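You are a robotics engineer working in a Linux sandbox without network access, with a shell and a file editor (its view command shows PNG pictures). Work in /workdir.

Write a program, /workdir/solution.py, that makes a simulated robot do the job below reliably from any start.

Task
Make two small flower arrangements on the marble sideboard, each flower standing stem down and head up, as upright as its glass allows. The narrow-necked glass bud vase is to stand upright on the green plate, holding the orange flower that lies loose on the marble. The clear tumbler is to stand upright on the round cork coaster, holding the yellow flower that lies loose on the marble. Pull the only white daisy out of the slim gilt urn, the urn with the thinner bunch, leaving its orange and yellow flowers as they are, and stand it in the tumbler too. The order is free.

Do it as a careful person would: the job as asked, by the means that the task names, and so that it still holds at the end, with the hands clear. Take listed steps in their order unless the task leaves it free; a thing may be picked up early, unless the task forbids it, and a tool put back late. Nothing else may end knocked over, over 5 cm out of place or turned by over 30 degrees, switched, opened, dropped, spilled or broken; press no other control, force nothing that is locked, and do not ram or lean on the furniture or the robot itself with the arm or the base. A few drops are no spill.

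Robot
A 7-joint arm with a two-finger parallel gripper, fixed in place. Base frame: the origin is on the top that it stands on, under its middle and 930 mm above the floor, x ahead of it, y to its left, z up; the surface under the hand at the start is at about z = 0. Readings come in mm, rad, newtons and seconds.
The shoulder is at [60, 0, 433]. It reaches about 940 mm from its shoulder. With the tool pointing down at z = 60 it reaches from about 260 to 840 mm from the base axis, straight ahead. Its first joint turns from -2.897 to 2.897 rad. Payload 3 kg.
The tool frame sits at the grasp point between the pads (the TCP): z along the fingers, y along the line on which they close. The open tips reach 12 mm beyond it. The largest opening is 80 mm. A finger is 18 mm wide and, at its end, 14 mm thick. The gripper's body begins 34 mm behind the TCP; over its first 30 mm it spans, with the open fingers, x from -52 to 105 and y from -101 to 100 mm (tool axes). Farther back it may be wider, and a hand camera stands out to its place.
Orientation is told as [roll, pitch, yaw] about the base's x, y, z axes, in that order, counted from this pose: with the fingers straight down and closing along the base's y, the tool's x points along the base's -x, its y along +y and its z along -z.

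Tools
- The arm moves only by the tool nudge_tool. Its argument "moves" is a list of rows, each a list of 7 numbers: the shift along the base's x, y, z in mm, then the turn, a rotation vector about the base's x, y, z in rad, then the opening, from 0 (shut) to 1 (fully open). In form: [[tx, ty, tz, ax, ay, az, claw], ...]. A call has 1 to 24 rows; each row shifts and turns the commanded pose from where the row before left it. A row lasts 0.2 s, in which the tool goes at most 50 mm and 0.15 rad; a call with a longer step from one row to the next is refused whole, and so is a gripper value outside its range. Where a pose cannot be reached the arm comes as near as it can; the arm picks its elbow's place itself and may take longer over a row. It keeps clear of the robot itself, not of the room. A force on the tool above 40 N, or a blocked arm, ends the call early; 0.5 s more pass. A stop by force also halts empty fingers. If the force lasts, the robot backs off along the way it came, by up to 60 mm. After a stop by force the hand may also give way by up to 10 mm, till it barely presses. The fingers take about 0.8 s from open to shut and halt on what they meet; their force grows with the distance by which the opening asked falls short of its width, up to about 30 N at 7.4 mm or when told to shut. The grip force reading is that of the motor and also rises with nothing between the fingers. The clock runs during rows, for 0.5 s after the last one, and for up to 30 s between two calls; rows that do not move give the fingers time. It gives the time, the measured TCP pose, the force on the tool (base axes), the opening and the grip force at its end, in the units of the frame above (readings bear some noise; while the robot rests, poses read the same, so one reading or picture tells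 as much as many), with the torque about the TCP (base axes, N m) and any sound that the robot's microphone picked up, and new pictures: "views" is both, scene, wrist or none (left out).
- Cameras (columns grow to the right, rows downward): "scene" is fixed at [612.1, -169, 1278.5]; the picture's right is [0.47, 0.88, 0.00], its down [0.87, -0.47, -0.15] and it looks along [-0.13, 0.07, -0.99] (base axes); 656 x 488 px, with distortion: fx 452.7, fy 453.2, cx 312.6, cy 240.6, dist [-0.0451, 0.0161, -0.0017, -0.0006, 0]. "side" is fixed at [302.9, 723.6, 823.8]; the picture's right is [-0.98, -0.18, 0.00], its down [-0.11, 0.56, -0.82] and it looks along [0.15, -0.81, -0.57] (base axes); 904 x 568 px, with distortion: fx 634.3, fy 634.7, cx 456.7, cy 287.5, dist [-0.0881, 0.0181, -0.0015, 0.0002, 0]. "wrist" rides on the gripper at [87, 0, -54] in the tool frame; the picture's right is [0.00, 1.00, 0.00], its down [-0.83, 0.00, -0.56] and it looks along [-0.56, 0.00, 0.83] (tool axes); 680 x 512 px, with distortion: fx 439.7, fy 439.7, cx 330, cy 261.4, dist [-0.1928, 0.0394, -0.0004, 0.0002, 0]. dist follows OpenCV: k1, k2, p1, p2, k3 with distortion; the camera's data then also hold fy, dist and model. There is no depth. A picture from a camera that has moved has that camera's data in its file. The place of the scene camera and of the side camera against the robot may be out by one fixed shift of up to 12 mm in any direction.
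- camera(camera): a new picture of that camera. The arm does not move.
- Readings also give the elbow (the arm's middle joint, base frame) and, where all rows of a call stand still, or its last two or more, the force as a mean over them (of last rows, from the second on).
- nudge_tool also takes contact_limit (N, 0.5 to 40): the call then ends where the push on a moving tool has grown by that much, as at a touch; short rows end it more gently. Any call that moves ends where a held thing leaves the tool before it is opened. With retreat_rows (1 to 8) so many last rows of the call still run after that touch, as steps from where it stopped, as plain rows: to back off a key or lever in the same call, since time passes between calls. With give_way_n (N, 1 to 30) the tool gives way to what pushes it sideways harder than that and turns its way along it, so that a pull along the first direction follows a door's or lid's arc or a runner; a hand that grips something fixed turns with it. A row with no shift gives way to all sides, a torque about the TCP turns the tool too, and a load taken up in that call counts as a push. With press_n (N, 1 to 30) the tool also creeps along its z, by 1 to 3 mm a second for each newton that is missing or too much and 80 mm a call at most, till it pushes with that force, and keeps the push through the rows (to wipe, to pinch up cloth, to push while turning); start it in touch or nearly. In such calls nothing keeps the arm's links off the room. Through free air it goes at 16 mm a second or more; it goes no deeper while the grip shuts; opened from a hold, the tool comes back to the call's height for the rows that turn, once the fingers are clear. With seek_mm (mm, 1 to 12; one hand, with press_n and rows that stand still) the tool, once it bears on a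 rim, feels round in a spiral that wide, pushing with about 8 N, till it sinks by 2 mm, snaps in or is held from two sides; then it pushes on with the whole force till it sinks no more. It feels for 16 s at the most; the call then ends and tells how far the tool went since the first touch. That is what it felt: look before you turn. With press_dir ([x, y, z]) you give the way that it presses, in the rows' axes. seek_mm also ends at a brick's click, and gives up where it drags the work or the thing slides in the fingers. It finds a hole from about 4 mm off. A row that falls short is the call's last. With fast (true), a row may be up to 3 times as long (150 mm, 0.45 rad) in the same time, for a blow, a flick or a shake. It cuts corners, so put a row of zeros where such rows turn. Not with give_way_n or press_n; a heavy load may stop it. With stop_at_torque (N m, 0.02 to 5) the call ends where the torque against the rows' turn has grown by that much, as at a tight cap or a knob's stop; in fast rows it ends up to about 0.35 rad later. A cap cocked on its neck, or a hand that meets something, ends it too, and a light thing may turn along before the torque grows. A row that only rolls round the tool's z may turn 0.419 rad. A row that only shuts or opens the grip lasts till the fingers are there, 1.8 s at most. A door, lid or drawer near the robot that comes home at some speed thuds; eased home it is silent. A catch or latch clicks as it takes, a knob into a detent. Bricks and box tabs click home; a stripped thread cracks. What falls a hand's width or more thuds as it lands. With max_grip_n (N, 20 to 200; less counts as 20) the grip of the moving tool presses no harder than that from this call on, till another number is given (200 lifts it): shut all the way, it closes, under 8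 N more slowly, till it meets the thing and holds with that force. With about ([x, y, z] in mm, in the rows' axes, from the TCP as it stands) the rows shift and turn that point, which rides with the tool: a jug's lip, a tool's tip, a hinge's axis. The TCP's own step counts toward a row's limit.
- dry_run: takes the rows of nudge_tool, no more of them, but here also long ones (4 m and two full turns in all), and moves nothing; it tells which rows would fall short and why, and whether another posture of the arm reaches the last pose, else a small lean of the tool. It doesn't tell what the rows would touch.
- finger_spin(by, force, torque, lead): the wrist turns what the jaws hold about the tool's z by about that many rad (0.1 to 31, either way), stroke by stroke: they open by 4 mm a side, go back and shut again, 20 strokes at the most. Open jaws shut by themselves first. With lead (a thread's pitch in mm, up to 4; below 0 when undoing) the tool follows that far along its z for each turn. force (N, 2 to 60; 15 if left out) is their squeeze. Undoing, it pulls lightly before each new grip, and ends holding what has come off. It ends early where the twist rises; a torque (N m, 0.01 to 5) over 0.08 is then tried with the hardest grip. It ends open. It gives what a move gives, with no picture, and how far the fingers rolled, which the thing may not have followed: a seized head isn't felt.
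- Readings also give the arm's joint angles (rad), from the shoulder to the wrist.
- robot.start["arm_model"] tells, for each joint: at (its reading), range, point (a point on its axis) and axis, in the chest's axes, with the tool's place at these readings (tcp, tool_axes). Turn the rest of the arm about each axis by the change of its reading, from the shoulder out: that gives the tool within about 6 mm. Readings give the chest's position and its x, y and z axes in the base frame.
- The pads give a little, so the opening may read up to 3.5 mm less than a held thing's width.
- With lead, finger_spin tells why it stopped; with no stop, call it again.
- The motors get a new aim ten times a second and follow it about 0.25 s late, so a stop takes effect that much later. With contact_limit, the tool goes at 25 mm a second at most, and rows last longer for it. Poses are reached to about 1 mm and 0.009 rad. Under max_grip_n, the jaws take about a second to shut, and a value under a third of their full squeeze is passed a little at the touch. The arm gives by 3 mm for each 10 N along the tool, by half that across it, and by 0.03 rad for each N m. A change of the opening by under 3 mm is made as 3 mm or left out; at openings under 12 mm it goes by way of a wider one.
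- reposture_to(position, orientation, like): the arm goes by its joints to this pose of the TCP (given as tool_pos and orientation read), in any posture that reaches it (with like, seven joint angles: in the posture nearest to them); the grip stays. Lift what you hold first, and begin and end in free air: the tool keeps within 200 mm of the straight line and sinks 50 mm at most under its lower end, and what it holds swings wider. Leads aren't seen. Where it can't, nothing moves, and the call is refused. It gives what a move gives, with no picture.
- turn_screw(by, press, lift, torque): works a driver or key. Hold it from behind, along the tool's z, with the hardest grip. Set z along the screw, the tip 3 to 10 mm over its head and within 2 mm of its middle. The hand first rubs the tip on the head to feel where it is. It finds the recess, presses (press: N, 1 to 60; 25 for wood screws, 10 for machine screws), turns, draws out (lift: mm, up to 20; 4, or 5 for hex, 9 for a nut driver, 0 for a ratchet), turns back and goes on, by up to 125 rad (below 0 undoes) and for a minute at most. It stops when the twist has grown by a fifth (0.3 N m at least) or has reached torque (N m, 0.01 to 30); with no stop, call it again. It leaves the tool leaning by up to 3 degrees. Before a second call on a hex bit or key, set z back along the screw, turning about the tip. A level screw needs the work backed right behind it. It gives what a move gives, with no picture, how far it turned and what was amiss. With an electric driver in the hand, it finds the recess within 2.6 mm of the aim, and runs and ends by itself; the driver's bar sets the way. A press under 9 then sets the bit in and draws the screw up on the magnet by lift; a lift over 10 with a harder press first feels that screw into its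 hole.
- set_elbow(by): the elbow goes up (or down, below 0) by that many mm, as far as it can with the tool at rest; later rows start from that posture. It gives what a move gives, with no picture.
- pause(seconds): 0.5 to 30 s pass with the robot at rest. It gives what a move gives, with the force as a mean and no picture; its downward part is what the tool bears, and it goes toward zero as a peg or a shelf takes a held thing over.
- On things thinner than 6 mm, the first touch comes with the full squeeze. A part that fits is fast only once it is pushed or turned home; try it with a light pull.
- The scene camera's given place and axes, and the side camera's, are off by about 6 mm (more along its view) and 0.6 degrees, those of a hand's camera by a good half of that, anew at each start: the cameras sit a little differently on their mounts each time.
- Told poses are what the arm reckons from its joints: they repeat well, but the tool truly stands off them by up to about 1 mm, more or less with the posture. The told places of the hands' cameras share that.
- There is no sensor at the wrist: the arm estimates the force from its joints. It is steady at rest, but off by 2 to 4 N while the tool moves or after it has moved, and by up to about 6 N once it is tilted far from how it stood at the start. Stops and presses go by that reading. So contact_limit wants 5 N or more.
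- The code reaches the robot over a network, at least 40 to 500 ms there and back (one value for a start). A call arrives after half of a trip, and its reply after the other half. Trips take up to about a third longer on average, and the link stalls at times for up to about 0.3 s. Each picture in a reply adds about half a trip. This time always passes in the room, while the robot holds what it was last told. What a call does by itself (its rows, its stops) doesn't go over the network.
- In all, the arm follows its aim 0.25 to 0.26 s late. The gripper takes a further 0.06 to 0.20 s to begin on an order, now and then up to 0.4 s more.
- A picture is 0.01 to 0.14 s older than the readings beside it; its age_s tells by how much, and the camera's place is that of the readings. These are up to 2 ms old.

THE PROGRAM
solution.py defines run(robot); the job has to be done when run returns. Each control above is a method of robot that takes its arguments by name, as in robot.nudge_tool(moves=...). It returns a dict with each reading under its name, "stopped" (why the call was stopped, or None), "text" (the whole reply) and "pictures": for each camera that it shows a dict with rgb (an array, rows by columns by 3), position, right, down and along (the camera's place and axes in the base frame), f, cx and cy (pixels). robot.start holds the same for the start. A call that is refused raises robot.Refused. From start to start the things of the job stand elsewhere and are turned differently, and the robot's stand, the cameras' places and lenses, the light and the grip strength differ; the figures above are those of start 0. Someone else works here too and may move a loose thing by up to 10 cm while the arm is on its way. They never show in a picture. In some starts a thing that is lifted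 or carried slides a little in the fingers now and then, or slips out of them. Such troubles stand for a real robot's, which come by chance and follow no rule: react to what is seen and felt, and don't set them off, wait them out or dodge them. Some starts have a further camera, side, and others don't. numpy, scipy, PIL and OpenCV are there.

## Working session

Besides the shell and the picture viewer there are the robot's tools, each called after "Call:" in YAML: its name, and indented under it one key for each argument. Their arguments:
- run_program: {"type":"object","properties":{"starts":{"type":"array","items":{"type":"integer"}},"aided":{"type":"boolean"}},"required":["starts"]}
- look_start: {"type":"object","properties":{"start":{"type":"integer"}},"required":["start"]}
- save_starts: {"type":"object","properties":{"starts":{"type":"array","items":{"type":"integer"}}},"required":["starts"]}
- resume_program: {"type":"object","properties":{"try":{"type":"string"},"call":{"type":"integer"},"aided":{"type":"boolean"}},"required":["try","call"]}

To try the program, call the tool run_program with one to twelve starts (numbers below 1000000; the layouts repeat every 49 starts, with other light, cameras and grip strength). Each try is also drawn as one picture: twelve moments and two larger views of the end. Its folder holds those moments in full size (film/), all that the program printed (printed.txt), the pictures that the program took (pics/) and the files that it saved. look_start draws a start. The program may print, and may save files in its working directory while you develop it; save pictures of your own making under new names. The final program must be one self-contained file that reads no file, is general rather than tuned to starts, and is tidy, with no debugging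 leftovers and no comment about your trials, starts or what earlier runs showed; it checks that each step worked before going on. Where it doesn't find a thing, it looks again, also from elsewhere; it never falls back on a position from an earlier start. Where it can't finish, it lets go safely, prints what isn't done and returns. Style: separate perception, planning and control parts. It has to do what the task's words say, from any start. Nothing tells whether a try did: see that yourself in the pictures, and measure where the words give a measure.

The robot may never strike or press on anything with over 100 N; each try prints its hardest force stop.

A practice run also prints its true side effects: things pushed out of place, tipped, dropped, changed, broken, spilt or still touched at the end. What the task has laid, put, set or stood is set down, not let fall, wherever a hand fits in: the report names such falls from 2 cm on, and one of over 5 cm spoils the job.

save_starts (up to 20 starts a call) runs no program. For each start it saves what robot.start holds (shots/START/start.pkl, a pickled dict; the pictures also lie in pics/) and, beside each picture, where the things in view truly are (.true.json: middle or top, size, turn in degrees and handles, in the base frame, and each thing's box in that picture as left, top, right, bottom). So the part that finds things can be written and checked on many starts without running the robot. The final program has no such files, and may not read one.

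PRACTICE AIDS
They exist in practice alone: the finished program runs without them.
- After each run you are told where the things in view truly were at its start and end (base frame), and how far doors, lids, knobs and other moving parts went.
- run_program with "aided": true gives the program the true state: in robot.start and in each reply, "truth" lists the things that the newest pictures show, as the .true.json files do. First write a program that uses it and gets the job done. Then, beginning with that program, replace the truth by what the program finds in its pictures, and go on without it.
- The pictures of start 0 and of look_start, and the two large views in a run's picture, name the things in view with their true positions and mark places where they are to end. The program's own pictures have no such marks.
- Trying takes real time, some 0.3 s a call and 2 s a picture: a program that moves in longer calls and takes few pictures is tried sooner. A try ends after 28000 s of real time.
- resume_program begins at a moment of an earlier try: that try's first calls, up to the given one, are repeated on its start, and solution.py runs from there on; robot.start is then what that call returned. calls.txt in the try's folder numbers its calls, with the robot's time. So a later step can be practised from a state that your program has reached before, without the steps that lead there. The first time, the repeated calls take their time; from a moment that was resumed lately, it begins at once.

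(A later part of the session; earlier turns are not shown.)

```bash
cd /workdir && cat runs/063_start151/dev.txt | cut -c1-220 | head -300
```

```text
   [0 __init__<__init__] t 1 open 80.0
search  t 1 cpu 1 mount [0. 0. 0. 0. 0. 0.]
   [1 surveys<search] t 11 open 80.0
   [2 surveys<search] t 12 open 80.0
   [3 surveys<search] t 14 open 80.0
      spot green plate False [629.2  16.9   0. ] err [0.2 2.9]
      spot cork coaster True [ 823.6 -179.7    0. ] err [3.6 4.3]
      spot bud vase True [ 344.4 -200.8   -0. ] err [ 3.4 -0.8]
      spot tumbler False [859.4 -21.3   0. ] err [8.4 2.7]
      match white daisy slim urn 3 0.24 0.71 tilt 0.9 tip [-9.7  7.3  0. ] true tilt 1 off [ 19.4 -23.1 -20.5]
      match yellow flower tumbler 3 0.01 0.53 tilt 35.1 tip [-20.9  24.2   0. ] true tilt 85 off [460.5 -46.9  92.7]
      match orange flower bud vase 3 0.24 0.00 tilt 9.8 tip [ 21.8 -12.2   0. ] 
      match orange flower None 3 0.62 0.61 tilt 84.8 tip [ 262.4 -128.6    2.5] true tilt 85 off [ 2.3  1.4 -0.2]
      match yellow flower None 3 0.61 0.63 tilt 84.8 tip [ 383.8 -127.8    2.5] true tilt 85 off [ 3.4  2.2 -0.2]
pick_glass tumbler t 14 cpu 5 mount [ 1.5  0.4  1.8 -0.   0.2 -0. ]
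   [4 look<locate] t 30 open 35.6
      spot cork coaster True [ 818.3 -187.1    0. ] err [-1.7 -3.1]
   [5 look<locate] t 34 open 35.6
      spot tumbler True [850.4 -26.6   0. ] err [-0.6 -2.6]
   [6 look<locate] t 41 open 36.0
      spot tumbler False [850.4 -26.6   0. ] err [-0.6 -2.6]
   [7 look<locate] t 47 open 35.6
      spot tumbler True [851.1 -24.1   0. ] err [ 0.1 -0.1]
      STOP hop 49.1 the arm was blocked (hand on something outside); the commanded pose is now the measured one
Setback: a move ended early (the arm was blocked (hand on something outside); the commanded pose is now the measured one).
pick_glass tumbler t 50 cpu 7 mount [-3.9 -0.8  5.  -0.2  0.2  0. ]
      STOP hop 52.6 the arm was blocked (hand on something outside); the commanded pose is now the measured one
Setback: a move ended early (the arm was blocked (hand on something outside); the commanded pose is now the measured one).
pick_glass tumbler t 54 cpu 7 mount [-3.9 -0.8  5.  -0.2  0.2  0. ]
      STOP hop 55.0 the arm was blocked (hand on something outside); the commanded pose is now the measured one
Setback: a move ended early (the arm was blocked (hand on something outside); the commanded pose is now the measured one).
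pick_glass tumbler t 56 cpu 7 mount [-3.9 -0.8  5.  -0.2  0.2  0. ]
      STOP hop 60.0 the force on the tool passed its limit at 40 N (the readings are from after the stop); the commanded pose is now the measured one
Setback: a move ended early (the force on the tool passed its limit at 40 N (the readings are from after the stop); the commanded pose is now the measured one).
pick_glass tumbler t 62 cpu 7 mount [-3.9 -0.8  5.  -0.2  0.2  0. ]
      STOP hop 63.8 the force on the tool passed its limit at 57 N (the readings are from after the stop); the commanded pose is now the measured one
Setback: a move ended early (the force on the tool passed its limit at 57 N (the readings are from after the stop); the commanded pose is now the measured one).
pick_glass bud vase t 66 cpu 7 mount [-3.9 -0.8  5.  -0.2  0.2  0. ]
   [8 look<locate] t 70 open 64.4
      CHANGED side plate [629.  14.   6.] -> [588.  48.   6.] None
      CHANGED tumbler [851. -24.  46.] -> [1053. -167.   38.] 87
      CHANGED coaster [ 820. -184.    6.] -> [ 915. -201.    6.] None
      spot green plate True [587.  48.   0.] err [-1.  0.]
   [9 look<locate] t 73 open 64.4
      spot bud vase True [ 340.5 -199.5   -0. ] err [-0.5  0.5]
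   [10 look<locate] t 78 open 64.4
      spot bud vase True [ 340.7 -199.6   -0. ] err [-0.3  0.4]
   [11 pick_glass] t 82 open 64.4
      spot bud vase True [ 340.8 -199.6   -0. ] err [-0.2  0.4]
   [12 pick_glass] t 86 open 64.4
      spot bud vase True [ 340.9 -199.5   -0. ] err [-0.1  0.5]
place_glass bud vase t 91 cpu 9 mount [-4.2 -1.2  7.9 -0.2  0.3  0.1]
   [13 place_glass] t 97 open 19.6
      true in hand [-44.4   0.3  33.9] tilt 0
      lies_still True
      touch True short 33.8 stopped in row 8: the force on the tool changed by as much as was asked; the commanded pose now lies on the row's line, as far along as the tool got [0.7, 1.9, -1.9]
   [14 lower_glass<place_glass] t 104 open 63.6
      spot bud vase True [589.3  48.1   6. ] err [0.3 0.1]
pick_glass tumbler t 104 cpu 9 mount [-4.2 -1.2  7.9 -0.2  0.3  0.1]
   [15 look<locate] t 110 open 35.6
      CHANGED tumbler [1053. -167.   38.] -> [1175.  -91.   38.] 87
      spot cork coaster False [ 819.5 -184.1    0. ] err [-95.5  16.9]
   [16 look<locate] t 116 open 35.6
      CHANGED tumbler [1175.  -91.   38.] -> [1213.  -60.   38.] 87
      spot cork coaster False [ 819.5 -184.1    0. ] err [-95.5  16.9]
      begin a place to look from cost 3.4 posture off 0.04
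   [17 look<locate] t 121 open 35.6
      spot cork coaster False [ 819.5 -184.1    0. ] err [-95.5  16.9]
Setback: the cork coaster is not where it was.
search  t 121 cpu 10 mount [-4.2 -1.2  7.9 -0.2  0.3  0.1]
   [18 surveys<search] t 129 open 35.6
   [19 surveys<search] t 130 open 35.6
   [20 surveys<search] t 133 open 35.6
   [21 look<surveys] t 137 open 35.6
   [22 look<surveys] t 143 open 35.6
   [23 look<surveys] t 146 open 35.6
   [24 look<surveys] t 154 open 35.6
   [25 look<surveys] t 158 open 35.6
   [26 look<surveys] t 166 open 35.6
   [27 look<surveys] t 170 open 35.6
   [28 look<surveys] t 177 open 35.6
   [29 look<surveys] t 180 open 35.6
   [30 look<surveys] t 188 open 35.6
   [31 look<surveys] t 191 open 35.6
   [32 look<surveys] t 197 open 35.6
Setback: not found: cork coaster.
search  t 197 cpu 11 mount [-4.2 -1.2  7.9 -0.2  0.3  0.1]
   [33 surveys<search] t 203 open 35.6
   [34 surveys<search] t 204 open 35.6
   [35 surveys<search] t 206 open 35.6
   [36 look<surveys] t 209 open 35.6
   [37 look<surveys] t 216 open 35.6
   [38 look<surveys] t 218 open 35.6
   [39 look<surveys] t 226 open 35.6
   [40 look<surveys] t 229 open 35.6
   [41 look<surveys] t 237 open 35.6
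   [42 look<surveys] t 241 open 35.6
   [43 look<surveys] t 248 open 35.6
   [44 look<surveys] t 251 open 35.6
   [45 look<surveys] t 259 open 35.6
   [46 look<surveys] t 262 open 35.6
   [47 look<surveys] t 268 open 35.6
Setback: not found: cork coaster.
inspect bud vase t 268 cpu 13 mount [-4.2 -1.2  7.9 -0.2  0.3  0.1]
   [48 look<locate] t 272 open 35.6
      spot bud vase True [589.3  48.1   6. ] err [0.3 0.1]
   [49 look<locate] t 279 open 35.6
      spot bud vase True [589.1  48.1   6. ] err [0.1 0.1]
      spot green plate True [587.3  47.5   0. ] err [-0.7 -0.5]
      spot green plate True [587.5  47.3   0. ] err [-0.5 -0.7]
pick_flower orange flower t 279 cpu 13 mount [-4.4 -1.3  8.1 -0.2  0.3  0.1]
   [50 look<study] t 288 open 31.6
   [51 look<study] t 293 open 31.6
      match orange flower None 2 0.90 0.78 tilt 84.8 tip [ 380.  -130.     2.5] true tilt 85 off [-0.2 -0.  -0.2]
   [52 pick_flower] t 306 open 31.6
      shows_flower True
      match orange flower None 3 0.87 0.83 tilt 84.8 tip [ 380.2 -130.     2.5] true tilt 85 off [-0.1  0.  -0.2]
   [53 pick_flower] t 313 open 1.2
insert_flower orange flower t 317 cpu 19 mount [-4.4 -1.3  8.1 -0.2  0.3  0.1]
   [54 follow_flower<approach_glass] t 318 open 1.2
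      track [0. 0. 0. 0. 0.] 0.67 tilt 84.8 true tilt 85 off [-0.2 -0.1  0.2]
   [55 look<locate] t 326 open 1.2
      spot bud vase True [589.1  48.    6. ] err [ 0.1 -0. ]
   [56 follow_flower<approach_glass] t 327 open 1.2
      track [0. 0. 0. 0. 0.] 0.44 tilt 90.6 true tilt 91 off [-0.1 -0.1 -0. ]
   [57 follow_flower<approach_glass] t 331 open 1.2
      track [-0.1 -0.1 -0.2 -0.  -2.4] 0.42 tilt 0.5 true tilt 0 off [-0.3  0.3 -0.4]
   [58 follow_flower<steer] t 342 open 1.2
      track [-0.  -0.1 -0.2 -0.  -1.6] 0.46 tilt 0.1 true tilt 0 off [ 0.1 -0.1 -0.5]
   [59 follow_flower<steer] t 344 open 1.2
      track [ 0.  -0.1 -0.1 -0.  -2.2] 0.46 tilt 0.6 true tilt 1 off [-0.4  0.1 -0.5]
   [60 follow_flower<steer] t 347 open 1.2
      track [-0.  0.  0.  0.  1.] 0.45 tilt 0.1 true tilt 0 off [ 0.2 -0.3 -0.5]
      touch True short 13.4 stopped in row 7: the force on the tool changed by as much as was asked; the commanded pose now lies on the row's line, as far along as the tool got [2.7, 0.7, 0.1]
   [61 follow_flower<seat_flower] t 351 open 1.2
      track [-0.1 -0.1 -0.2 -0.  -0.5] 0.45 tilt 0.3 true tilt 0 off [ 0.   0.2 -0.2]
search  t 358 cpu 23 mount [-4.4 -1.3  8.1 -0.2  0.3  0.1]
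   [62 surveys<search] t 374 open 79.6
   [63 surveys<search] t 375 open 79.6
   [64 surveys<search] t 377 open 79.6
      spot cork coaster False [719.5  60.3   0. ] err [-195.5  261.3]
pick_glass tumbler t 377 cpu 27 mount [-4.4 -1.3  8.1 -0.2  0.3  0.1]
   [65 look<locate] t 387 open 35.6
      spot cork coaster False [719.5  60.3   0. ] err [-195.5  261.3]
   [66 look<locate] t 395 open 35.6
      spot cork coaster False [719.5  60.3   0. ] err [-195.5  261.3]
      begin a place to look from cost 3.5 posture off 0.06
   [67 look<locate] t 402 open 35.6
      spot cork coaster False [719.5  60.3   0. ] err [-195.5  261.3]
Setback: the cork coaster is not where it was.
search  t 402 cpu 28 mount [-4.4 -1.3  8.1 -0.2  0.3  0.1]
   [68 surveys<search] t 412 open 35.6
   [69 surveys<search] t 413 open 35.6
   [70 surveys<search] t 416 open 35.6
      spot cork coaster False [719.6  60.4   0. ] err [-195.4  261.4]
pick_glass tumbler t 416 cpu 28 mount [-4.4 -1.3  8.1 -0.2  0.3  0.1]
   [71 look<locate] t 422 open 35.6
      spot cork coaster False [719.6  60.4   0. ] err [-195.4  261.4]
   [72 look<locate] t 430 open 35.6
      spot cork coaster False [719.6  60.4   0. ] err [-195.4  261.4]
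      begin a place to look from cost 3.5 posture off 0.05
   [73 look<locate] t 436 open 35.6
      spot cork coaster False [719.6  60.4   0. ] err [-195.4  261.4]
Setback: the cork coaster is not where it was.
search  t 436 cpu 29 mount [-4.4 -1.3  8.1 -0.2  0.3  0.1]
   [74 surveys<search] t 447 open 35.6
   [75 surveys<search] t 448 open 35.6
   [76 surveys<search] t 451 open 35.6
      spot cork coaster False [718.9  60.   -0. ] err [-196.1  261. ]
pick_glass tumbler t 451 cpu 29 mount [-4.4 -1.3  8.1 -0.2  0.3  0.1]
   [77 look<locate] t 459 open 35.6
      spot cork coaster False [718.9  60.   -0. ] err [-196.1  261. ]
   [78 look<locate] t 468 open 35.6
      spot cork coaster False [718.9  60.   -0. ] err [-196.1  261. ]
      begin a place to look from cost 3.5 posture off 0.05
   [79 look<locate] t 475 open 35.6
      spot cork coaster False [718.9  60.   -0. ] err [-196.1  261. ]
Setback: the cork coaster is not where it was.
search  t 475 cpu 30 mount [-4.4 -1.3  8.1 -0.2  0.3  0.1]
   [80 surveys<search] t 485 open 35.6
   [81 surveys<search] t 486 open 35.6
   [82 surveys<search] t 490 open 35.6
      spot cork coaster False [719.3  59.9   0. ] err [-195.7  260.9]
pick_glass tumbler t 490 cpu 30 mount [-4.4 -1.3  8.1 -0.2  0.3  0.1]
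   [83 look<locate] t 497 open 35.6
      spot cork coaster False [719.3  59.9   0. ] err [-195.7  260.9]
   [84 look<locate] t 505 open 35.6
      spot cork coaster False [719.3  59.9   0. ] err [-195.7  260.9]
      begin a place to look from cost 3.5 posture off 0.05
   [85 look<locate] t 511 open 35.6
      spot cork coaster False [719.3  59.9   0. ] err [-195.7  260.9]
Setback: the cork coaster is not where it was.
search  t 511 cpu 30 mount [-4.4 -1.3  8.1 -0.2  0.3  0.1]
   [86 surveys<search] t 522 open 35.6
   [87 surveys<search] t 523 open 35.6
   [88 surveys<search] t 525 open 35.6
      spot cork coaster False [718.7  61.    0. ] err [-196.3  262. ]
pick_glass tumbler t 525 cpu 31 mount [-4.4 -1.3  8.1 -0.2  0.3  0.1]
   [89 look<locate] t 532 open 35.6
      spot cork coaster False [718.7  61.    0. ] err [-196.3  262. ]
   [90 look<locate] t 540 open 35.6
      spot cork coaster False [718.7  61.    0. ] err [-196.3  262. ]
      begin a place to look from cost 3.5 posture off 0.05
   [91 look<locate] t 546 open 35.6
      spot cork coaster False [718.7  61.    0. ] err [-196.3  262. ]
Setback: the cork coaster is not where it was.
search  t 546 cpu 31 mount [-4.4 -1.3  8.1 -0.2  0.3  0.1]
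   [92 surveys<search] t 556 open 35.6
   [93 surveys<search] t 558 open 35.6
   [94 surveys<search] t 560 open 35.6
      spot cork coaster False [719.3  60.2   0. ] err [-195.7  261.2]
inspect tumbler t 560 cpu 32 mount [-4.4 -1.3  8.1 -0.2  0.3  0.1]
   [95 look<locate] t 567 open 35.6
      spot tumbler False [851. -24.   0.] err [-362.   36.]
   [96 look<locate] t 577 open 35.6
      spot tumbler False [851. -24.   0.] err [-362.   36.]
   [97 look<locate] t 585 open 35.6
      spot tumbler False [851. -24.   0.] err [-362.   36.]
      begin a place to look from cost 2.7 posture off 0.08
   [98 look<locate] t 596 open 35.6
      spot tumbler False [851. -24.   0.] err [-362.   36.]
Setback: the tumbler is not where it was.
search  t 596 cpu 33 mount [-4.4 -1.3  8.1 -0.2  0.3  0.1]
   [99 surveys<search] t 607 open 35.6
   [100 surveys<search] t 608 open 35.6
   [101 surveys<search] t 610 open 35.6
   [102 look<surveys] t 613 open 35.6
   [103 look<surveys] t 620 open 35.6
   [104 look<surveys] t 623 open 35.6
   [105 look<surveys] t 630 open 35.6
   [106 look<surveys] t 633 open 35.6
   [107 look<surveys] t 641 open 35.6
   [108 look<surveys] t 646 open 35.6
   [109 look<surveys] t 653 open 35.6
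   [110 look<surveys] t 657 open 35.6
   [111 look<surveys] t 665 open 35.6
   [112 look<surveys] t 668 open 35.6
   [113 look<surveys] t 673 open 35.6
Setback: not found: tumbler.
search  t 673 cpu 38 mount [-4.4 -1.3  8.1 -0.2  0.3  0.1]
   [114 surveys<search] t 682 open 35.6
   [115 surveys<search] t 683 open 35.6
   [116 surveys<search] t 685 open 35.6
   [117 look<surveys] t 688 open 35.6
   [118 look<surveys] t 695 open 35.6
   [119 look<surveys] t 698 open 35.6
   [120 look<surveys] t 705 open 35.6
   [121 look<surveys] t 708 open 35.6
   [122 look<surveys] t 716 open 35.6
   [123 look<surveys] t 720 open 35.6
   [124 look<surveys] t 727 open 35.6
   [125 look<surveys] t 730 open 35.6
   [126 look<surveys] t 739 open 35.6
   [127 look<surveys] t 742 open 35.6
   [128 look<surveys] t 748 open 35.6
Setback: not found: tumbler.
inspect bud vase t 748 cpu 43 mount [-4.4 -1.3  8.1 -0.2  0.3  0.1]
   [129 look<locate] t 757 open 35.6
      spot bud vase True [589.1  48.    6. ] err [0.1 0. ]
   [130 look<locate] t 766 open 35.6
      spot bud vase True [589.2  47.7   6. ] err [ 0.2 -0.3]
      spot green plate True [587.7  47.6   0. ] err [-0.3 -0.4]
      spot green plate True [587.8  47.    0. ] err [-0.2 -1. ]
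      match orange flower bud vase 2 0.66 0.96 tilt 2.9 tip [-0.1  1.6  0. ] true tilt 2 off [ 0.9 -1.5 -0.6]
go_to_lookout  t 769 cpu 43 mount [-4.4 -1.4  8.1 -0.3  0.3  0.1]
Not done: the tumbler does not stand upright on the cork coaster; the white daisy does not stand upright in the tumbler; the yellow flower does not stand upright in the tumbler.
END t 777.0
```

```bash
cd /workdir && cat src/00_head.py src/30_arm.py src/32_room.py src/40_control.py
```

```text
"""Makes two small flower arrangements on a marble sideboard.

The parts, in order: geometry, the things and their sizes, perception (pictures
to places), planning (places to motions), control (motions to robot calls) and
the job itself, which looks, acts and checks step by step.
"""

import copy
import heapq
from collections import Counter
from dataclasses import dataclass, field, replace
from functools import cached_property
from itertools import product

import cv2
import numpy as np
from scipy import ndimage, optimize
from scipy.spatial.transform import Rotation


# =============================================================================
# Planning: the arm's kinematics
# =============================================================================

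SHOULDER = np.array([60.0, 0.0, 433.0])
UPPER_ARM, ELBOW_OFFSET, FOREARM, WRIST_OFFSET, HAND_LENGTH = 316.0, 82.5, 384.0, 88.0, 207.0
JOINT_LOW = np.array([-2.862, -1.727, -2.862, 0.105, -2.862, -0.575, -3.647])
JOINT_HIGH = np.array([2.862, 1.727, 2.862, 3.036, 2.862, 3.124, 2.076])
QUARTER = np.array([[1.0, 0, 0], [0, 0, -1], [0, 1, 0]])
LINK_TWIST = [np.eye(3), QUARTER.T, QUARTER, QUARTER, QUARTER.T, QUARTER, QUARTER]
LINK_SHIFT = np.array([SHOULDER, [0, 0, 0], [0, -UPPER_ARM, 0], [ELBOW_OFFSET, 0, 0],
                       [-ELBOW_OFFSET, FOREARM, 0], [0, 0, 0], [WRIST_OFFSET, -HAND_LENGTH, 0]])
JOINT_SIGN = np.array([1, 1, 1, -1, 1, -1, 1.0])
JOINT_ZERO = np.array([0, 0, 0, 0, 0, np.pi, np.pi])


def about_z(angles):
    out = np.zeros(np.shape(angles) + (3, 3))
    out[..., 0, 0] = out[..., 1, 1] = np.cos(angles)
    out[..., 1, 0] = np.sin(angles)
    out[..., 0, 1] = -out[..., 1, 0]
    out[..., 2, 2] = 1
    return out


def link_frames(joints):
    """Axes (n, 7, 3, 3) and origins (n, 7, 3) of the links; the last link is the tool."""
    spins = about_z(np.atleast_2d(joints) * JOINT_SIGN + JOINT_ZERO)
    axes, origins = np.empty_like(spins), np.empty(spins.shape[:3])
    frame, origin = np.eye(3), np.zeros(3)
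    for k in range(7):
        origin = origin + frame @ LINK_SHIFT[k]
        frame = frame @ LINK_TWIST[k] @ spins[:, k]
        axes[:, k], origins[:, k] = frame, origin
    return axes, origins


def tool_pose(joints):
    axes, origins = link_frames(joints)
    return make_pose(axes[0, 6], origins[0, 6])


def joint_margin(joints):
    return np.minimum(joints - JOINT_LOW, JOINT_HIGH - joints).min(axis=-1)


def elbow_angle(span):
    """The fourth joint's angle that puts the wrist so far from the shoulder, and whether there is one."""
    upper, fore = np.hypot(UPPER_ARM, ELBOW_OFFSET), np.hypot(FOREARM, ELBOW_OFFSET)
    cos_bend = (span ** 2 - upper ** 2 - fore ** 2) / (2 * upper * fore)
    straight = np.arctan2(ELBOW_OFFSET, UPPER_ARM) + np.arctan2(ELBOW_OFFSET, FOREARM)
    return straight + np.arccos(np.clip(cos_bend, -1, 1)), np.abs(cos_bend) < 1


def greatest_bend(pose):
    """The fourth joint's greatest angle at a tool pose: the less, the more stretched the arm."""
    x, y, z = to_local(pose, SHOULDER)
    return float(elbow_angle(np.hypot(np.hypot(x, y) - WRIST_OFFSET, z + HAND_LENGTH))[0])


def postures(pose, margin=0.1, step=0.12):
    """Joint angles (n, 7) that reach a tool pose, sampled over the last joint's range."""
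    q7 = np.tile(np.arange(JOINT_LOW[6] + margin, JOINT_HIGH[6] - margin, step), 2)
    branch = np.repeat([1.0, -1.0], len(q7) // 2)
    frame6 = pose[:3, :3] @ about_z(-q7 - np.pi) @ QUARTER.T
    back = SHOULDER - (pose[:3, 3] - frame6 @ LINK_SHIFT[6])
    q4, within_reach = elbow_angle(np.linalg.norm(back, axis=1))
    vx = UPPER_ARM * np.sin(q4) + ELBOW_OFFSET * (1 - np.cos(q4))
    vy = -UPPER_ARM * np.cos(q4) - ELBOW_OFFSET * np.sin(q4) - FOREARM
    local = np.einsum('nij,ni->nj', frame6, back)
    sin5 = local[:, 2] / vx
    q5 = np.arctan2(sin5, branch * np.sqrt(np.maximum(1 - sin5 ** 2, 0)))
    spin6 = np.arctan2(vy, vx * np.cos(q5)) - np.arctan2(local[:, 1], local[:, 0])
    q6 = wrap(np.pi - spin6 - 1.3) + 1.3
    frame3 = frame6 @ about_z(-spin6) @ QUARTER.T @ about_z(-q5) @ QUARTER @ about_z(q4) @ QUARTER.T
    q1 = np.arctan2(frame3[:, 1, 2], frame3[:, 0, 2])
    q2 = np.arccos(np.clip(frame3[:, 2, 2], -1, 1))
    q3 = np.arctan2(frame3[:, 2, 1], -frame3[:, 2, 0])
    exists = within_reach & (np.abs(sin5) < 1)
    forward = np.column_stack([q1, q2, q3, q4, q5, q6, q7])[exists]
    backward = np.column_stack([wrap(q1 + np.pi), -q2, wrap(q3 + np.pi), q4, q5, q6, q7])[exists]
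    found = np.vstack([forward, backward])
    return found[joint_margin(found) > margin]


def jacobians(axes, origins):
    """How the tool moves (in m) and turns for each joint: (n, 6, 7)."""
    spin = axes[:, :, :, 2] * JOINT_SIGN[:, None]
    move = np.cross(spin, origins[:, 6:7] - origins) / 1000
    return np.concatenate([move, spin], axis=2).transpose(0, 2, 1)


def follow(joints, poses):
    """Postures (steps, n, 7) that follow tool poses with least joint motion, and the worst miss in mm."""
    joints = np.atleast_2d(joints).copy()
    track, worst = [], np.zeros(len(joints))
    for pose in poses:
        for attempt in range(4):
            axes, origins = link_frames(joints)
            twist = 0.5 * np.cross(axes[:, 6].transpose(0, 2, 1), pose[:3, :3].T).sum(1)
            error = np.hstack([(pose[:3, 3] - origins[:, 6]) / 1000, twist])
            miss = np.linalg.norm(error * [1000, 1000, 1000, 200, 200, 200], axis=1)
            if attempt == 3 or miss.max() < 0.3:
                break
            jac = jacobians(axes, origins)
            gain = np.linalg.solve(jac @ jac.transpose(0, 2, 1) + 2e-4 * np.eye(6), error[:, :, None])
            joints = joints + np.clip((jac.transpose(0, 2, 1) @ gain)[:, :, 0], -0.3, 0.3)
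        worst = np.maximum(worst, miss)
        track.append(joints)
    return np.array(track), worst


# =============================================================================
# Planning: clearance
# =============================================================================

# Balls that cover the arm: link, centre in the link's frame, radius.
ARM_BALLS = np.array([
    (0, 0, -65, 0, 66), (1, 0, 0, 65, 66), (1, 0, -60, 30, 66), (1, 0, -130, 0, 64), (1, 0, -190, 0, 62),
    (2, 0, 0, -80, 62), (2, 35, 25, -40, 62), (2, 82, 55, 0, 64),
    (3, 0, 0, 55, 64), (3, -40, 45, 25, 62), (3, -82, 100, 0, 62),
    (4, 0, 0, -235, 62), (4, 0, 30, -190, 56), (4, 0, 65, -145, 44), (4, 0, 85, -100, 38), (4, 0, 88, -55, 40),
    (4, 0, 80, 0, 58), (4, 0, 35, 0, 54),
    (5, 0, 0, 5, 54), (5, 45, 12, 0, 54), (5, 88, 38, 0, 52), (5, 88, -15, 0, 50)], float)
ARM_LINKS = ARM_BALLS[:, 0].astype(int)
TRUNK_BALLS, LIMB_BALLS, WRIST_BALLS = slice(0, 5), slice(0, 16), slice(13, None)

# Balls that cover the gripper's body and its camera, in the tool frame.
PALM_BALLS = np.array(
    [(0, y, -52, 21) for y in np.linspace(-84, 84, 7)] + [(0, y, -84, 28) for y in np.linspace(-78, 78, 5)]
    + [(-36, 0, -60, 27), (92, 0, -65, 22), (56, 0, -82, 13), (0, 0, -135, 48), (0, -62, -128, 32), (0, 75, -112, 22)])
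FULL_OPENING = 80.0
PAD_MIDDLE, TIP_REACH = 3.0, 12.0   # how far beyond the TCP the middles and the ends of the pads lie
NO_LOAD = np.zeros((0, 4))

# The robot's own stand, foot and camera pole.
STAND_MIDDLE, STAND_HALF = np.array([-22.0, 42.0, 0.0]), np.array([175.0, 175.0, 102.0])
POLE_AT, POLE_RADIUS = np.array([-150.0, 170.0]), 30.0
FOOT_BALLS = np.array([(25, 0, 150, 115), (60, 0, 240, 70), (60, 0, 310, 68), (60, 0, 380, 66)], float)
CEILING = 1120.0


class Hand:
    """The gripper at some opening, with what it holds, as balls in the tool frame."""

    def __init__(self, opening=FULL_OPENING, load=NO_LOAD, near_top=False):
        half = opening / 2
        fingers = [(0, side * (half + 7), 3, 11.5) for side in (1, -1)]
        fingers += [(0, side * (half + 15), -18, 15) for side in (1, -1)]
        self.balls = np.vstack([PALM_BALLS, fingers, load])
        self.top_slack = np.zeros(len(self.balls))
        self.top_slack[len(PALM_BALLS):] = 25.0 if near_top else 0.0


class Room:
    """What the arm must keep off: rings about upright axes, rods, the marble and the wall."""

    def __init__(self, rings=(), rods=(), wall=None):
        self.rings = np.array(rings, np.float32).reshape(-1, 7)   # x, y, inner, outer, low, high, rounding
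        self.rods = np.array(rods, np.float32).reshape(-1, 7)     # one end, other end, radius
        self.wall = wall                                          # normal into the room, offset

    def distance(self, points):
        """From points to the nearest thing that stands on the marble or behind it."""
        points = np.asarray(points, np.float32)
        x, y, z = (points[..., k, None] for k in range(3))
        nearest = CEILING - points[..., 2]
        if self.wall is not None:
            nearest = np.minimum(nearest, points @ self.wall[0] - self.wall[1])
        if len(self.rings):
            cx, cy, inner, outer, low, high, rounding = self.rings.T
            out = np.sqrt((x - cx) ** 2 + (y - cy) ** 2)
            side = np.maximum(np.where(inner > 0, inner, -outer) - out, out - outer)
            over = np.maximum(low - z, z - high)
            gap = np.sqrt(np.maximum(side, 0) ** 2 + np.maximum(over, 0) ** 2) + np.minimum(np.maximum(side, over), 0)
            nearest = np.minimum(nearest, (gap - rounding).min(axis=-1))
        if len(self.rods):
            ax, ay, az, bx, by, bz, radius = self.rods.T
            x, y, z, bx, by, bz = x - ax, y - ay, z - az, bx - ax, by - ay, bz - az
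            part = np.clip((x * bx + y * by + z * bz) / (bx * bx + by * by + bz * bz + 1e-6), 0, 1)
            gap = np.sqrt((x - part * bx) ** 2 + (y - part * by) ** 2 + (z - part * bz) ** 2)
            nearest = np.minimum(nearest, (gap - radius).min(axis=-1))
        return nearest


def stand_distance(points):
    beyond = np.abs(points - STAND_MIDDLE) - STAND_HALF
    box = np.linalg.norm(np.maximum(beyond, 0), axis=-1) + np.minimum(beyond.max(-1), 0)
    return np.minimum(box, np.linalg.norm(points[..., :2] - POLE_AT, axis=-1) - POLE_RADIUS)


def ball_gap(centres, radii, other_centres, other_radii):
    """The least gap between two sets of balls, for each of n postures."""
    squared = ((centres ** 2).sum(-1)[:, :, None] + (other_centres ** 2).sum(-1)[:, None, :]
               - 2 * centres @ other_centres.transpose(0, 2, 1))
    return (np.sqrt(np.maximum(squared, 0)) - radii[:, None] - other_radii).min(axis=(1, 2))


def hand_clearance(centres, room, hand):
    free = np.minimum(np.minimum(room.distance(centres), stand_distance(centres)), centres[..., 2] + hand.top_slack)
    return (free - hand.balls[:, 3]).min(axis=-1)


def ball_centres(joints, hand):
    """Where the balls of the arm and those of the hand are, for each posture."""
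    axes, origins = link_frames(joints)
    arm = origins[:, ARM_LINKS] + np.einsum('nkij,kj->nki', axes[:, ARM_LINKS], ARM_BALLS[:, 1:4])
    return arm, origins[:, 6:7] + hand.balls[:, :3] @ axes[:, 6].transpose(0, 2, 1)


def clearance(joints, room, hand):
    """The free space in mm round the arm and round the hand, for each posture."""
    arm, tool = ball_centres(joints, hand)
    radii, foot = ARM_BALLS[:, 4], FOOT_BALLS[None, :, :3]
    arm_free = (np.minimum(np.minimum(room.distance(arm), stand_distance(arm)), arm[..., 2]) - radii).min(axis=1)
    arm_free = np.minimum.reduce([
        arm_free, ball_gap(arm[:, WRIST_BALLS], radii[WRIST_BALLS], arm[:, TRUNK_BALLS], radii[TRUNK_BALLS]),
        ball_gap(arm[:, WRIST_BALLS], radii[WRIST_BALLS], foot, FOOT_BALLS[:, 3])])
    hand_free = np.minimum.reduce([
        hand_clearance(tool, room, hand), ball_gap(tool, hand.balls[:, 3], foot, FOOT_BALLS[:, 3]),
        ball_gap(tool, hand.balls[:, 3], arm[:, LIMB_BALLS], radii[LIMB_BALLS] - 12)])
    return arm_free, hand_free


def robot_outline(joints, opening):
    """Convex bodies that cover what a camera may see of the robot."""
    fingers = [(0, side * (opening / 2 + out), z, radius) for side in (1, -1)
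               for out, z, radius in ((6, 5, 12), (7, -5, 13), (14, -16, 15), (22, -27, 16))]
    hand = Hand(opening)
    hand.balls = np.vstack([PALM_BALLS, fingers])
    arm, tool = ball_centres(joints, hand)
    balls = [*zip(arm[0], ARM_BALLS[:, 4] + 8), *zip(tool[0], hand.balls[:, 3])]
    balls += zip(FOOT_BALLS[:, :3], FOOT_BALLS[:, 3])
    stand = STAND_MIDDLE + (STAND_HALF + 8) * list(product(np.linspace(-1, 1, 5), np.linspace(-1, 1, 5), (0, 1)))
    return [ball_points(centre, radius) for centre, radius in balls] + [stand]


def urn_outlines(layout):
    return [np.vstack([ball_points(centre, rounding)
                       for z in (low, high) for centre in circle_points(place + UP * z, outer, 16)])
            for urn, place in layout.urns.items() for _, outer, low, high, rounding in urn.rings]


def room_of(layout, without=()):
    """The obstacles of a layout, but for the named things."""
    rings, rods = [], []
    for thing, place in [*layout.urns.items(), *layout.places.items()]:
        if thing not in without:
            rings += [(place[0], place[1], inner, outer, low + place[2], high + place[2], rounding)
                      for inner, outer, low, high, rounding in thing.rings]
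    for kind, flower in layout.flowers.items():
        if kind not in without:
            stands = layout.holder_of(flower) in SUPPORT
            low, knee = flower.at([TUMBLER.height * stands, kind.knee])
            leaves, head = flower.at([kind.length - LEAF_DEPTH + 8, kind.length])
            rods += [(*low, *knee, STEM_RADIUS), (*knee, *head, STEM_RADIUS), (*leaves, *head, 14.0),
                     (*head, *head, HEAD_RADIUS + (3 if stands else -5))]
    marble = layout.marble
    sconce = (marble.along * (layout.urns[SLIM_URN] @ marble.along + SCONCE_AT[0])
              + marble.outward * (marble.back + SCONCE_AT[1]))
    return Room(rings + [(*sconce[:2], *SCONCE_RING)], rods, (marble.outward, marble.back + MIRROR_FRAME))


def blind_room(marble):
    """What is kept clear of till the urns are found: all but a narrow space high round the robot."""
    sconce = -420 * marble.along - 375 * marble.outward
    rings = [(0, 0, 260, 1500, 0, 450, 20), (0, 0, 490, 1500, 0, 1500, 20), (*sconce[:2], *SCONCE_RING)]
    return Room(rings, wall=(marble.outward, min(marble.back + MIRROR_FRAME + 20, -400)))


def glass_load(layout, glass, pose):
    """Balls, in the frame of a tool pose, that cover a glass and the heads of the flowers in it."""
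    foot = layout.places[glass]
    if glass is VASE:
        balls = [(foot + UP * z, r) for z, r in ((55, 36), (100, 18))]
        balls += [(p, 14) for p in circle_points(foot + UP * 13, 22, 6)]
    else:
        balls = [(p, 19) for z in (18, 72) for p in circle_points(foot + UP * z, 23, 7)]
    heads = [(layout.flowers[kind].head, HEAD_RADIUS - 8) for kind in layout.kinds_in(glass)]
    return np.array([(*to_local(pose, centre), radius) for centre, radius in heads + balls])


def flower_load(held, beyond=0.0):
    """Balls that cover a flower given in the tool frame, from some distance along its stem on."""
    stem = held.at(np.arange(beyond + 3, held.kind.hold - 10, 14.0))
    return np.vstack([np.column_stack([stem, np.full(len(stem), 3.0)]), [*held.head, HEAD_RADIUS - 8]])


# =============================================================================
# Control: the robot's calls
# =============================================================================

TOUCH_FORCE, BUMP_FORCE = 6.0, 9.0
EMPTY_OPENING = 0.5


class Setback(Exception):
    """A step did not go as planned."""


class Arm:
    """Moves the tool and keeps the newest readings."""

    def __init__(self, robot):
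        self.robot = robot
        self.reading = robot.start
        self.asked_opening = FULL_OPENING

    @property
    def pose(self):
        axes = Rotation.from_euler('xyz', self.reading['orientation']).as_matrix() @ TOOL_DOWN
        return make_pose(axes, self.reading['tool_pos'])

    @property
    def joints(self):
        return np.array(self.reading['joint angles'], float)

    @property
    def opening(self):
        return float(self.reading['opening'])

    @property
    def grips(self):
        return self.asked_opening == 0 and self.opening > EMPTY_OPENING

    def send(self, steps, views='none', **limits):
        """Runs steps (shift and turn) as rows, and tells why they stopped early, if they did."""
        rows = [[float(v) for v in step] + [self.asked_opening / FULL_OPENING] for step in steps]
        for first in range(0, len(rows), 24):
            self.reading = self.robot.nudge_tool(moves=rows[first:first + 24], views=views, **limits)
            if self.reading['stopped']:
                return self.reading['stopped']
        return None

    def glide(self, poses, step=25.0, contact=None):
        """Moves straight from pose to pose; with contact, a push of so many newtons ends the move."""
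        steps, before = [], self.pose
        for goal in poses:
            for pose in poses_between(before, goal, step, min(step / 250, 0.14)):
                steps.append([*(pose[:3, 3] - before[:3, 3]), *rotvec(pose[:3, :3] @ before[:3, :3].T)])
                before = pose
        return self.send(steps, **({} if contact is None else {'contact_limit': contact}))

    def move(self, poses, step=25.0, contact=None):
        """Like glide, where nothing should end the move early."""
        stop = self.glide(poses, step, contact)
        if stop:
            raise Setback(f'a move ended early ({stop})')

    def touch(self, pose, step=2.5):
        """Moves towards a pose, and tells whether something was met on the way."""
        return bool(self.glide([pose], step, TOUCH_FORCE))

    def set_opening(self, opening):
        if opening != self.asked_opening:
            self.asked_opening = opening
            self.send(np.zeros((3, 6)))

    def hop(self, joints):
        pose = tool_pose(joints)
        angles = Rotation.from_matrix(pose[:3, :3] @ TOOL_DOWN).as_euler('xyz')
        try:
            self.reading = self.robot.reposture_to(position=pose[:3, 3].tolist(), orientation=angles.tolist(),
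                                                   like=joints.tolist())
        except self.robot.Refused:
            return self.glide([tool_pose(q) for q in np.linspace(self.joints, joints, 7)[1:]], 40.0)
        return self.reading['stopped']

    def travel(self, way):
        """Follows a way by the joints; if something stops the arm, it goes back to where it last was free."""
        for joints in short_hops(way):
            before = self.joints
            if stop := self.hop(joints):
                self.hop(before)
                raise Setback(f'a move ended early ({stop})')

    def picture(self, camera):
        self.send(np.zeros((1, 6)), views=camera)
        return self.reading['pictures'][camera]
```

```bash
cd /workdir && cat src/34_search.py; ls runs/063_start151; head -40 runs/063_start151/calls.txt | cut -c1-200
```

```text
# =============================================================================
# Planning: choosing a posture and a way to it
# =============================================================================

@dataclass
class Leg:
    """A straight move of the tool to a pose."""
    pose: np.ndarray
    room: Room
    hand: Hand


@dataclass
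class Manoeuvre:
    """Straight moves that begin at the first leg's pose; cost tells how unwelcome it is."""
    legs: list
    cost: float = 0.0
    note: object = None
    joints: np.ndarray = None       # the posture to begin in, once chosen
    last_joints: np.ndarray = None

    @property
    def poses(self):
        return [leg.pose for leg in self.legs]


LEAST_ARM_GAP, LEAST_HAND_GAP, LEAST_JOINT_MARGIN, LEAST_BEND = 12.0, 3.0, 0.08, 0.6
GOOD_ENOUGH = 0.2
JOINT_WEIGHT = np.array([1.0, 1.0, 0.8, 0.8, 0.5, 0.5, 0.3])


def tightness(gap, wanted, least):
    """A cost that grows as a gap falls below the wanted one, and is infinite below the least."""
    return np.where(gap < least, np.inf, (np.maximum(wanted - gap, 0) / (wanted - least)) ** 2)


def hand_cost(gap):
    return 4 * tightness(gap, 30.0, LEAST_HAND_GAP)


def stretch_cost(bend):
    return 3 * tightness(bend, 1.1, LEAST_BEND)


def posture_cost(track, room, hand):
    """The worst costs along a track (steps, n, 7): of the arm, the hand, the joints' ends and the stretch."""
    arm_gap, hand_gap = (gap.reshape(track.shape[:2]).min(0) for gap in clearance(track.reshape(-1, 7), room, hand))
    return np.array([4 * tightness(arm_gap, 55.0, LEAST_ARM_GAP), hand_cost(hand_gap),
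                     3 * tightness(joint_margin(track).min(0), 0.4, LEAST_JOINT_MARGIN),
                     stretch_cost(track[..., 3].min(0))])


def rehearse(legs, joints, budget):
    """The cost of the legs from each of some postures, and the postures at their end.

    A posture is given up as soon as it costs more than its budget.
    """
    worst = posture_cost(joints[None], legs[0].room, legs[0].hand)
    last = joints.copy()
    for before, leg in zip(legs, legs[1:]):
        alive = np.flatnonzero(worst.sum(0) < budget)
        if not len(alive):
            break
        track, miss = follow(last[alive], poses_between(before.pose, leg.pose, 25.0, 0.15))
        worst[:, alive] = np.maximum(worst[:, alive], posture_cost(track, leg.room, leg.hand))
        worst[0, alive[miss > 1.5]] = np.inf
        last[alive] = track[-1]
    return np.where(worst.sum(0) < budget, worst.sum(0), np.inf), last


def least_cost(manoeuvre):
    """A lower bound on a manoeuvre's cost, from the poses of the hand alone."""
    cost = manoeuvre.cost + float(stretch_cost(min(greatest_bend(pose) for pose in manoeuvre.poses)))
    if not np.isfinite(cost):
        return cost
    gap = min(hand_clearance(to_base(leg.pose, leg.hand.balls[:, :3]), leg.room, leg.hand) for leg in manoeuvre.legs)
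    return cost + float(hand_cost(gap))


def ranked(manoeuvres, now, count=1, stay=False):
    """The cheapest manoeuvres that the arm can do, each with its posture; with stay, from the posture now.

    The search ends when no manoeuvre that is left can be markedly cheaper.
    """
    queue = [(m.cost, False, k) for k, m in enumerate(manoeuvres)]
    heapq.heapify(queue)
    best = []
    while queue:
        bound, bounded, k = heapq.heappop(queue)
        limit = best[count - 1].cost if len(best) >= count else np.inf
        if not bound < limit - GOOD_ENOUGH:
            break
        option = manoeuvres[k]
        if not bounded:
            heapq.heappush(queue, (least_cost(option), True, k))
            continue
        joints = now[None] if stay else postures(option.legs[0].pose)
        if not len(joints):
            continue
        cost = option.cost + 0.25 * np.linalg.norm((joints - now) * JOINT_WEIGHT, axis=1)
        cost += 0 if stay else 0.1 * joints[:, 2] ** 2
        effort, last = rehearse(option.legs, joints, limit - cost)
        pick = int(np.argmin(cost + effort))
        if np.isfinite(effort[pick]):
            best.append(Manoeuvre(option.legs, (cost + effort)[pick], option.note, joints[pick], last[pick]))
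            best.sort(key=lambda m: m.cost)
    return best[:count]


def cheapest(manoeuvres, now, stay=False):
    return next(iter(ranked(manoeuvres, now, 1, stay)), None)


def shunning(manoeuvres, failed):
    """Makes those manoeuvres dearer that begin near some poses from which a try has failed."""
    for manoeuvre in manoeuvres:
        for pose in failed:
            change = np.linalg.inv(pose) @ manoeuvre.legs[0].pose
            manoeuvre.cost += 2 * max(1 - norm(rotvec(change[:3, :3])) / 0.7, 0) * (norm(change[:3, 3]) < 45)
    return manoeuvres


def best_with_sequel(options, sequel_of, fair_cost=1.0):
    """Of some ranked manoeuvres, the one that costs least together with what has to follow it, at that cost."""
    best, least = None, np.inf
    for option in options:
        if option.cost + fair_cost >= least:
            break
        sequel = sequel_of(option)
        if sequel is not None and option.cost + sequel.cost < least:
            least = option.cost + sequel.cost
            best = replace(option, cost=least)
    return best


class Transit:
    """Finds a free way between two postures, as a list of postures joined by straight joint motions.

    The way keeps three gaps: to the room, to the marble's top, and to its front edge from within.
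    """

    EASE = np.array([30.0, 150.0, 100.0])   # near its ends a way may be as tight as they are

    def __init__(self, start, goal, room, hand, marble, wanted):
        self.ends, self.room, self.hand, self.marble = np.array([start, goal]), room, hand, marble
        self.wanted, self.end_gaps = np.array(wanted), self.gaps(self.ends)
        self.random = np.random.default_rng(1)

    def gaps(self, joints):
        arm_gap, hand_gap = clearance(joints, self.room, self.hand)
        tool = ball_centres(joints, self.hand)[1]
        height = (tool[..., 2] - self.hand.balls[:, 3]).min(axis=1)
        within = self.marble.front - tool[:, -1] @ self.marble.outward if self.marble else np.full(len(joints), 1e3)
        return np.column_stack([np.minimum(arm_gap - 10, hand_gap), height, within])

    def free(self, joints):
        away = np.linalg.norm((joints[:, None] - self.ends) * JOINT_WEIGHT, axis=2)[..., None]
        needed = np.minimum(self.wanted, (self.end_gaps - 1.5 + self.EASE * away).min(axis=1))
        return (self.gaps(joints) >= needed).all(axis=1)

    def reach(self, a, b):
        """How far the straight way from a to b is free: the posture there, and whether it is b."""
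        count = int(np.linalg.norm((b - a) * JOINT_WEIGHT) / 0.03) + 2
        steps = np.linspace(a, b, count)
        blocked = np.flatnonzero(~self.free(steps))
        return (b, True) if not len(blocked) else (steps[max(blocked[0] - 2, 0)], False)

    def grow(self, tree, target):
        nodes, parents = tree
        near = int(np.argmin((((np.array(nodes) - target) * JOINT_WEIGHT) ** 2).sum(1)))
        node, arrived = self.reach(nodes[near], target)
        if arrived or norm(node - nodes[near]) > 0.04:
            nodes.append(node)
            parents.append(near)
            return node, arrived
        return None, False

    def sample(self, tree):
        if self.random.random() < 0.5:
            around = tree[0][self.random.integers(len(tree[0]))]
        else:
            around = self.ends[0] + self.random.random() * (self.ends[1] - self.ends[0])
        spread = self.random.choice([0.15, 0.3, 0.6])
        return np.clip(around + self.random.normal(size=7) * spread / JOINT_WEIGHT, JOINT_LOW + 0.15, JOINT_HIGH - 0.15)

    def shorten(self, path):
        for _ in range(60):
            if len(path) == 2:
                break
            i, j = sorted(self.random.choice(len(path) - 1, 2, replace=False))
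            a = path[i] + self.random.random() * (path[i + 1] - path[i])
            b = path[j] + self.random.random() * (path[j + 1] - path[j])
            if self.reach(a, b)[1]:
                path = path[:i + 1] + [a, b] + path[j + 1:]
        short, i = [path[0]], 0
        while i < len(path) - 1:
            i = next((j for j in range(len(path) - 1, i + 1, -1) if self.reach(path[i], path[j])[1]), i + 1)
            short.append(path[i])
        return short

    def find(self, tries):
        if self.reach(*self.ends)[1]:
            return list(self.ends)
        trees = [([end], [-1]) for end in self.ends]
        for k in range(tries):
            node, _ = self.grow(trees[k % 2], self.sample(trees[k % 2]))
            if node is not None and self.grow(trees[1 - k % 2], node)[1]:
                halves = []
                for nodes, parents in trees:
                    half, index = [], len(nodes) - 1
                    while index >= 0:
                        half.append(nodes[index])
                        index = parents[index]
                    halves.append(half)
                return self.shorten(halves[0][::-1] + halves[1][1:])
        return None


def find_way(start, goal, room, hand, marble=None):
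    """A way with as wide a berth as can be had; given the marble, it keeps the hand above it if it can."""
    for wanted, tries in (((35, 175, 40), 400), ((20, 100, 20), 600), ((20, 0, -np.inf), 600), ((8, 0, -np.inf), 1500)):
        way = Transit(start, goal, room, hand, marble, wanted).find(tries)
        if way is not None:
            return way
    return None


def short_hops(way):
    """Splits a way into hops in which the tool stays near a straight line."""
    hops = []
    for a, b in zip(way, way[1:]):
        count = int(np.ceil(max(np.abs((b - a) * JOINT_WEIGHT).max() / 0.6, 1e-6)))
        hops += list(np.linspace(a, b, count + 1)[1:])
    return hops


calls.txt
dev.txt
film
film.png
log.pkl
pics
printed.txt
solution.py
1 0.9 s nudge_tool
2 2.7 s nudge_tool
3 4.9 s reposture_to
4 6.3 s reposture_to
5 8.1 s reposture_to
6 10.0 s reposture_to
7 10.9 s nudge_tool
8 12.0 s nudge_tool
9 13.6 s reposture_to
10 14.5 s nudge_tool
11 20.6 s nudge_tool
12 22.6 s reposture_to
13 24.5 s reposture_to
14 26.1 s reposture_to
15 28.6 s reposture_to
16 30.2 s nudge_tool
17 32.8 s reposture_to
18 33.7 s nudge_tool
19 36.4 s reposture_to
20 38.9 s reposture_to
21 40.2 s reposture_to
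22 41.2 s nudge_tool
23 43.7 s reposture_to
24 46.0 s reposture_to
25 46.9 s nudge_tool
26 49.1 s reposture_to
27 50.1 s reposture_to
28 51.2 s reposture_to
29 52.6 s reposture_to
30 53.6 s reposture_to
31 55.0 s reposture_to
32 56.0 s reposture_to
33 58.1 s reposture_to
34 60.0 s reposture_to
35 61.9 s reposture_to
36 63.8 s reposture_to
37 65.7 s reposture_to
38 67.2 s nudge_tool
39 69.3 s reposture_to
40 70.2 s nudge_tool
```

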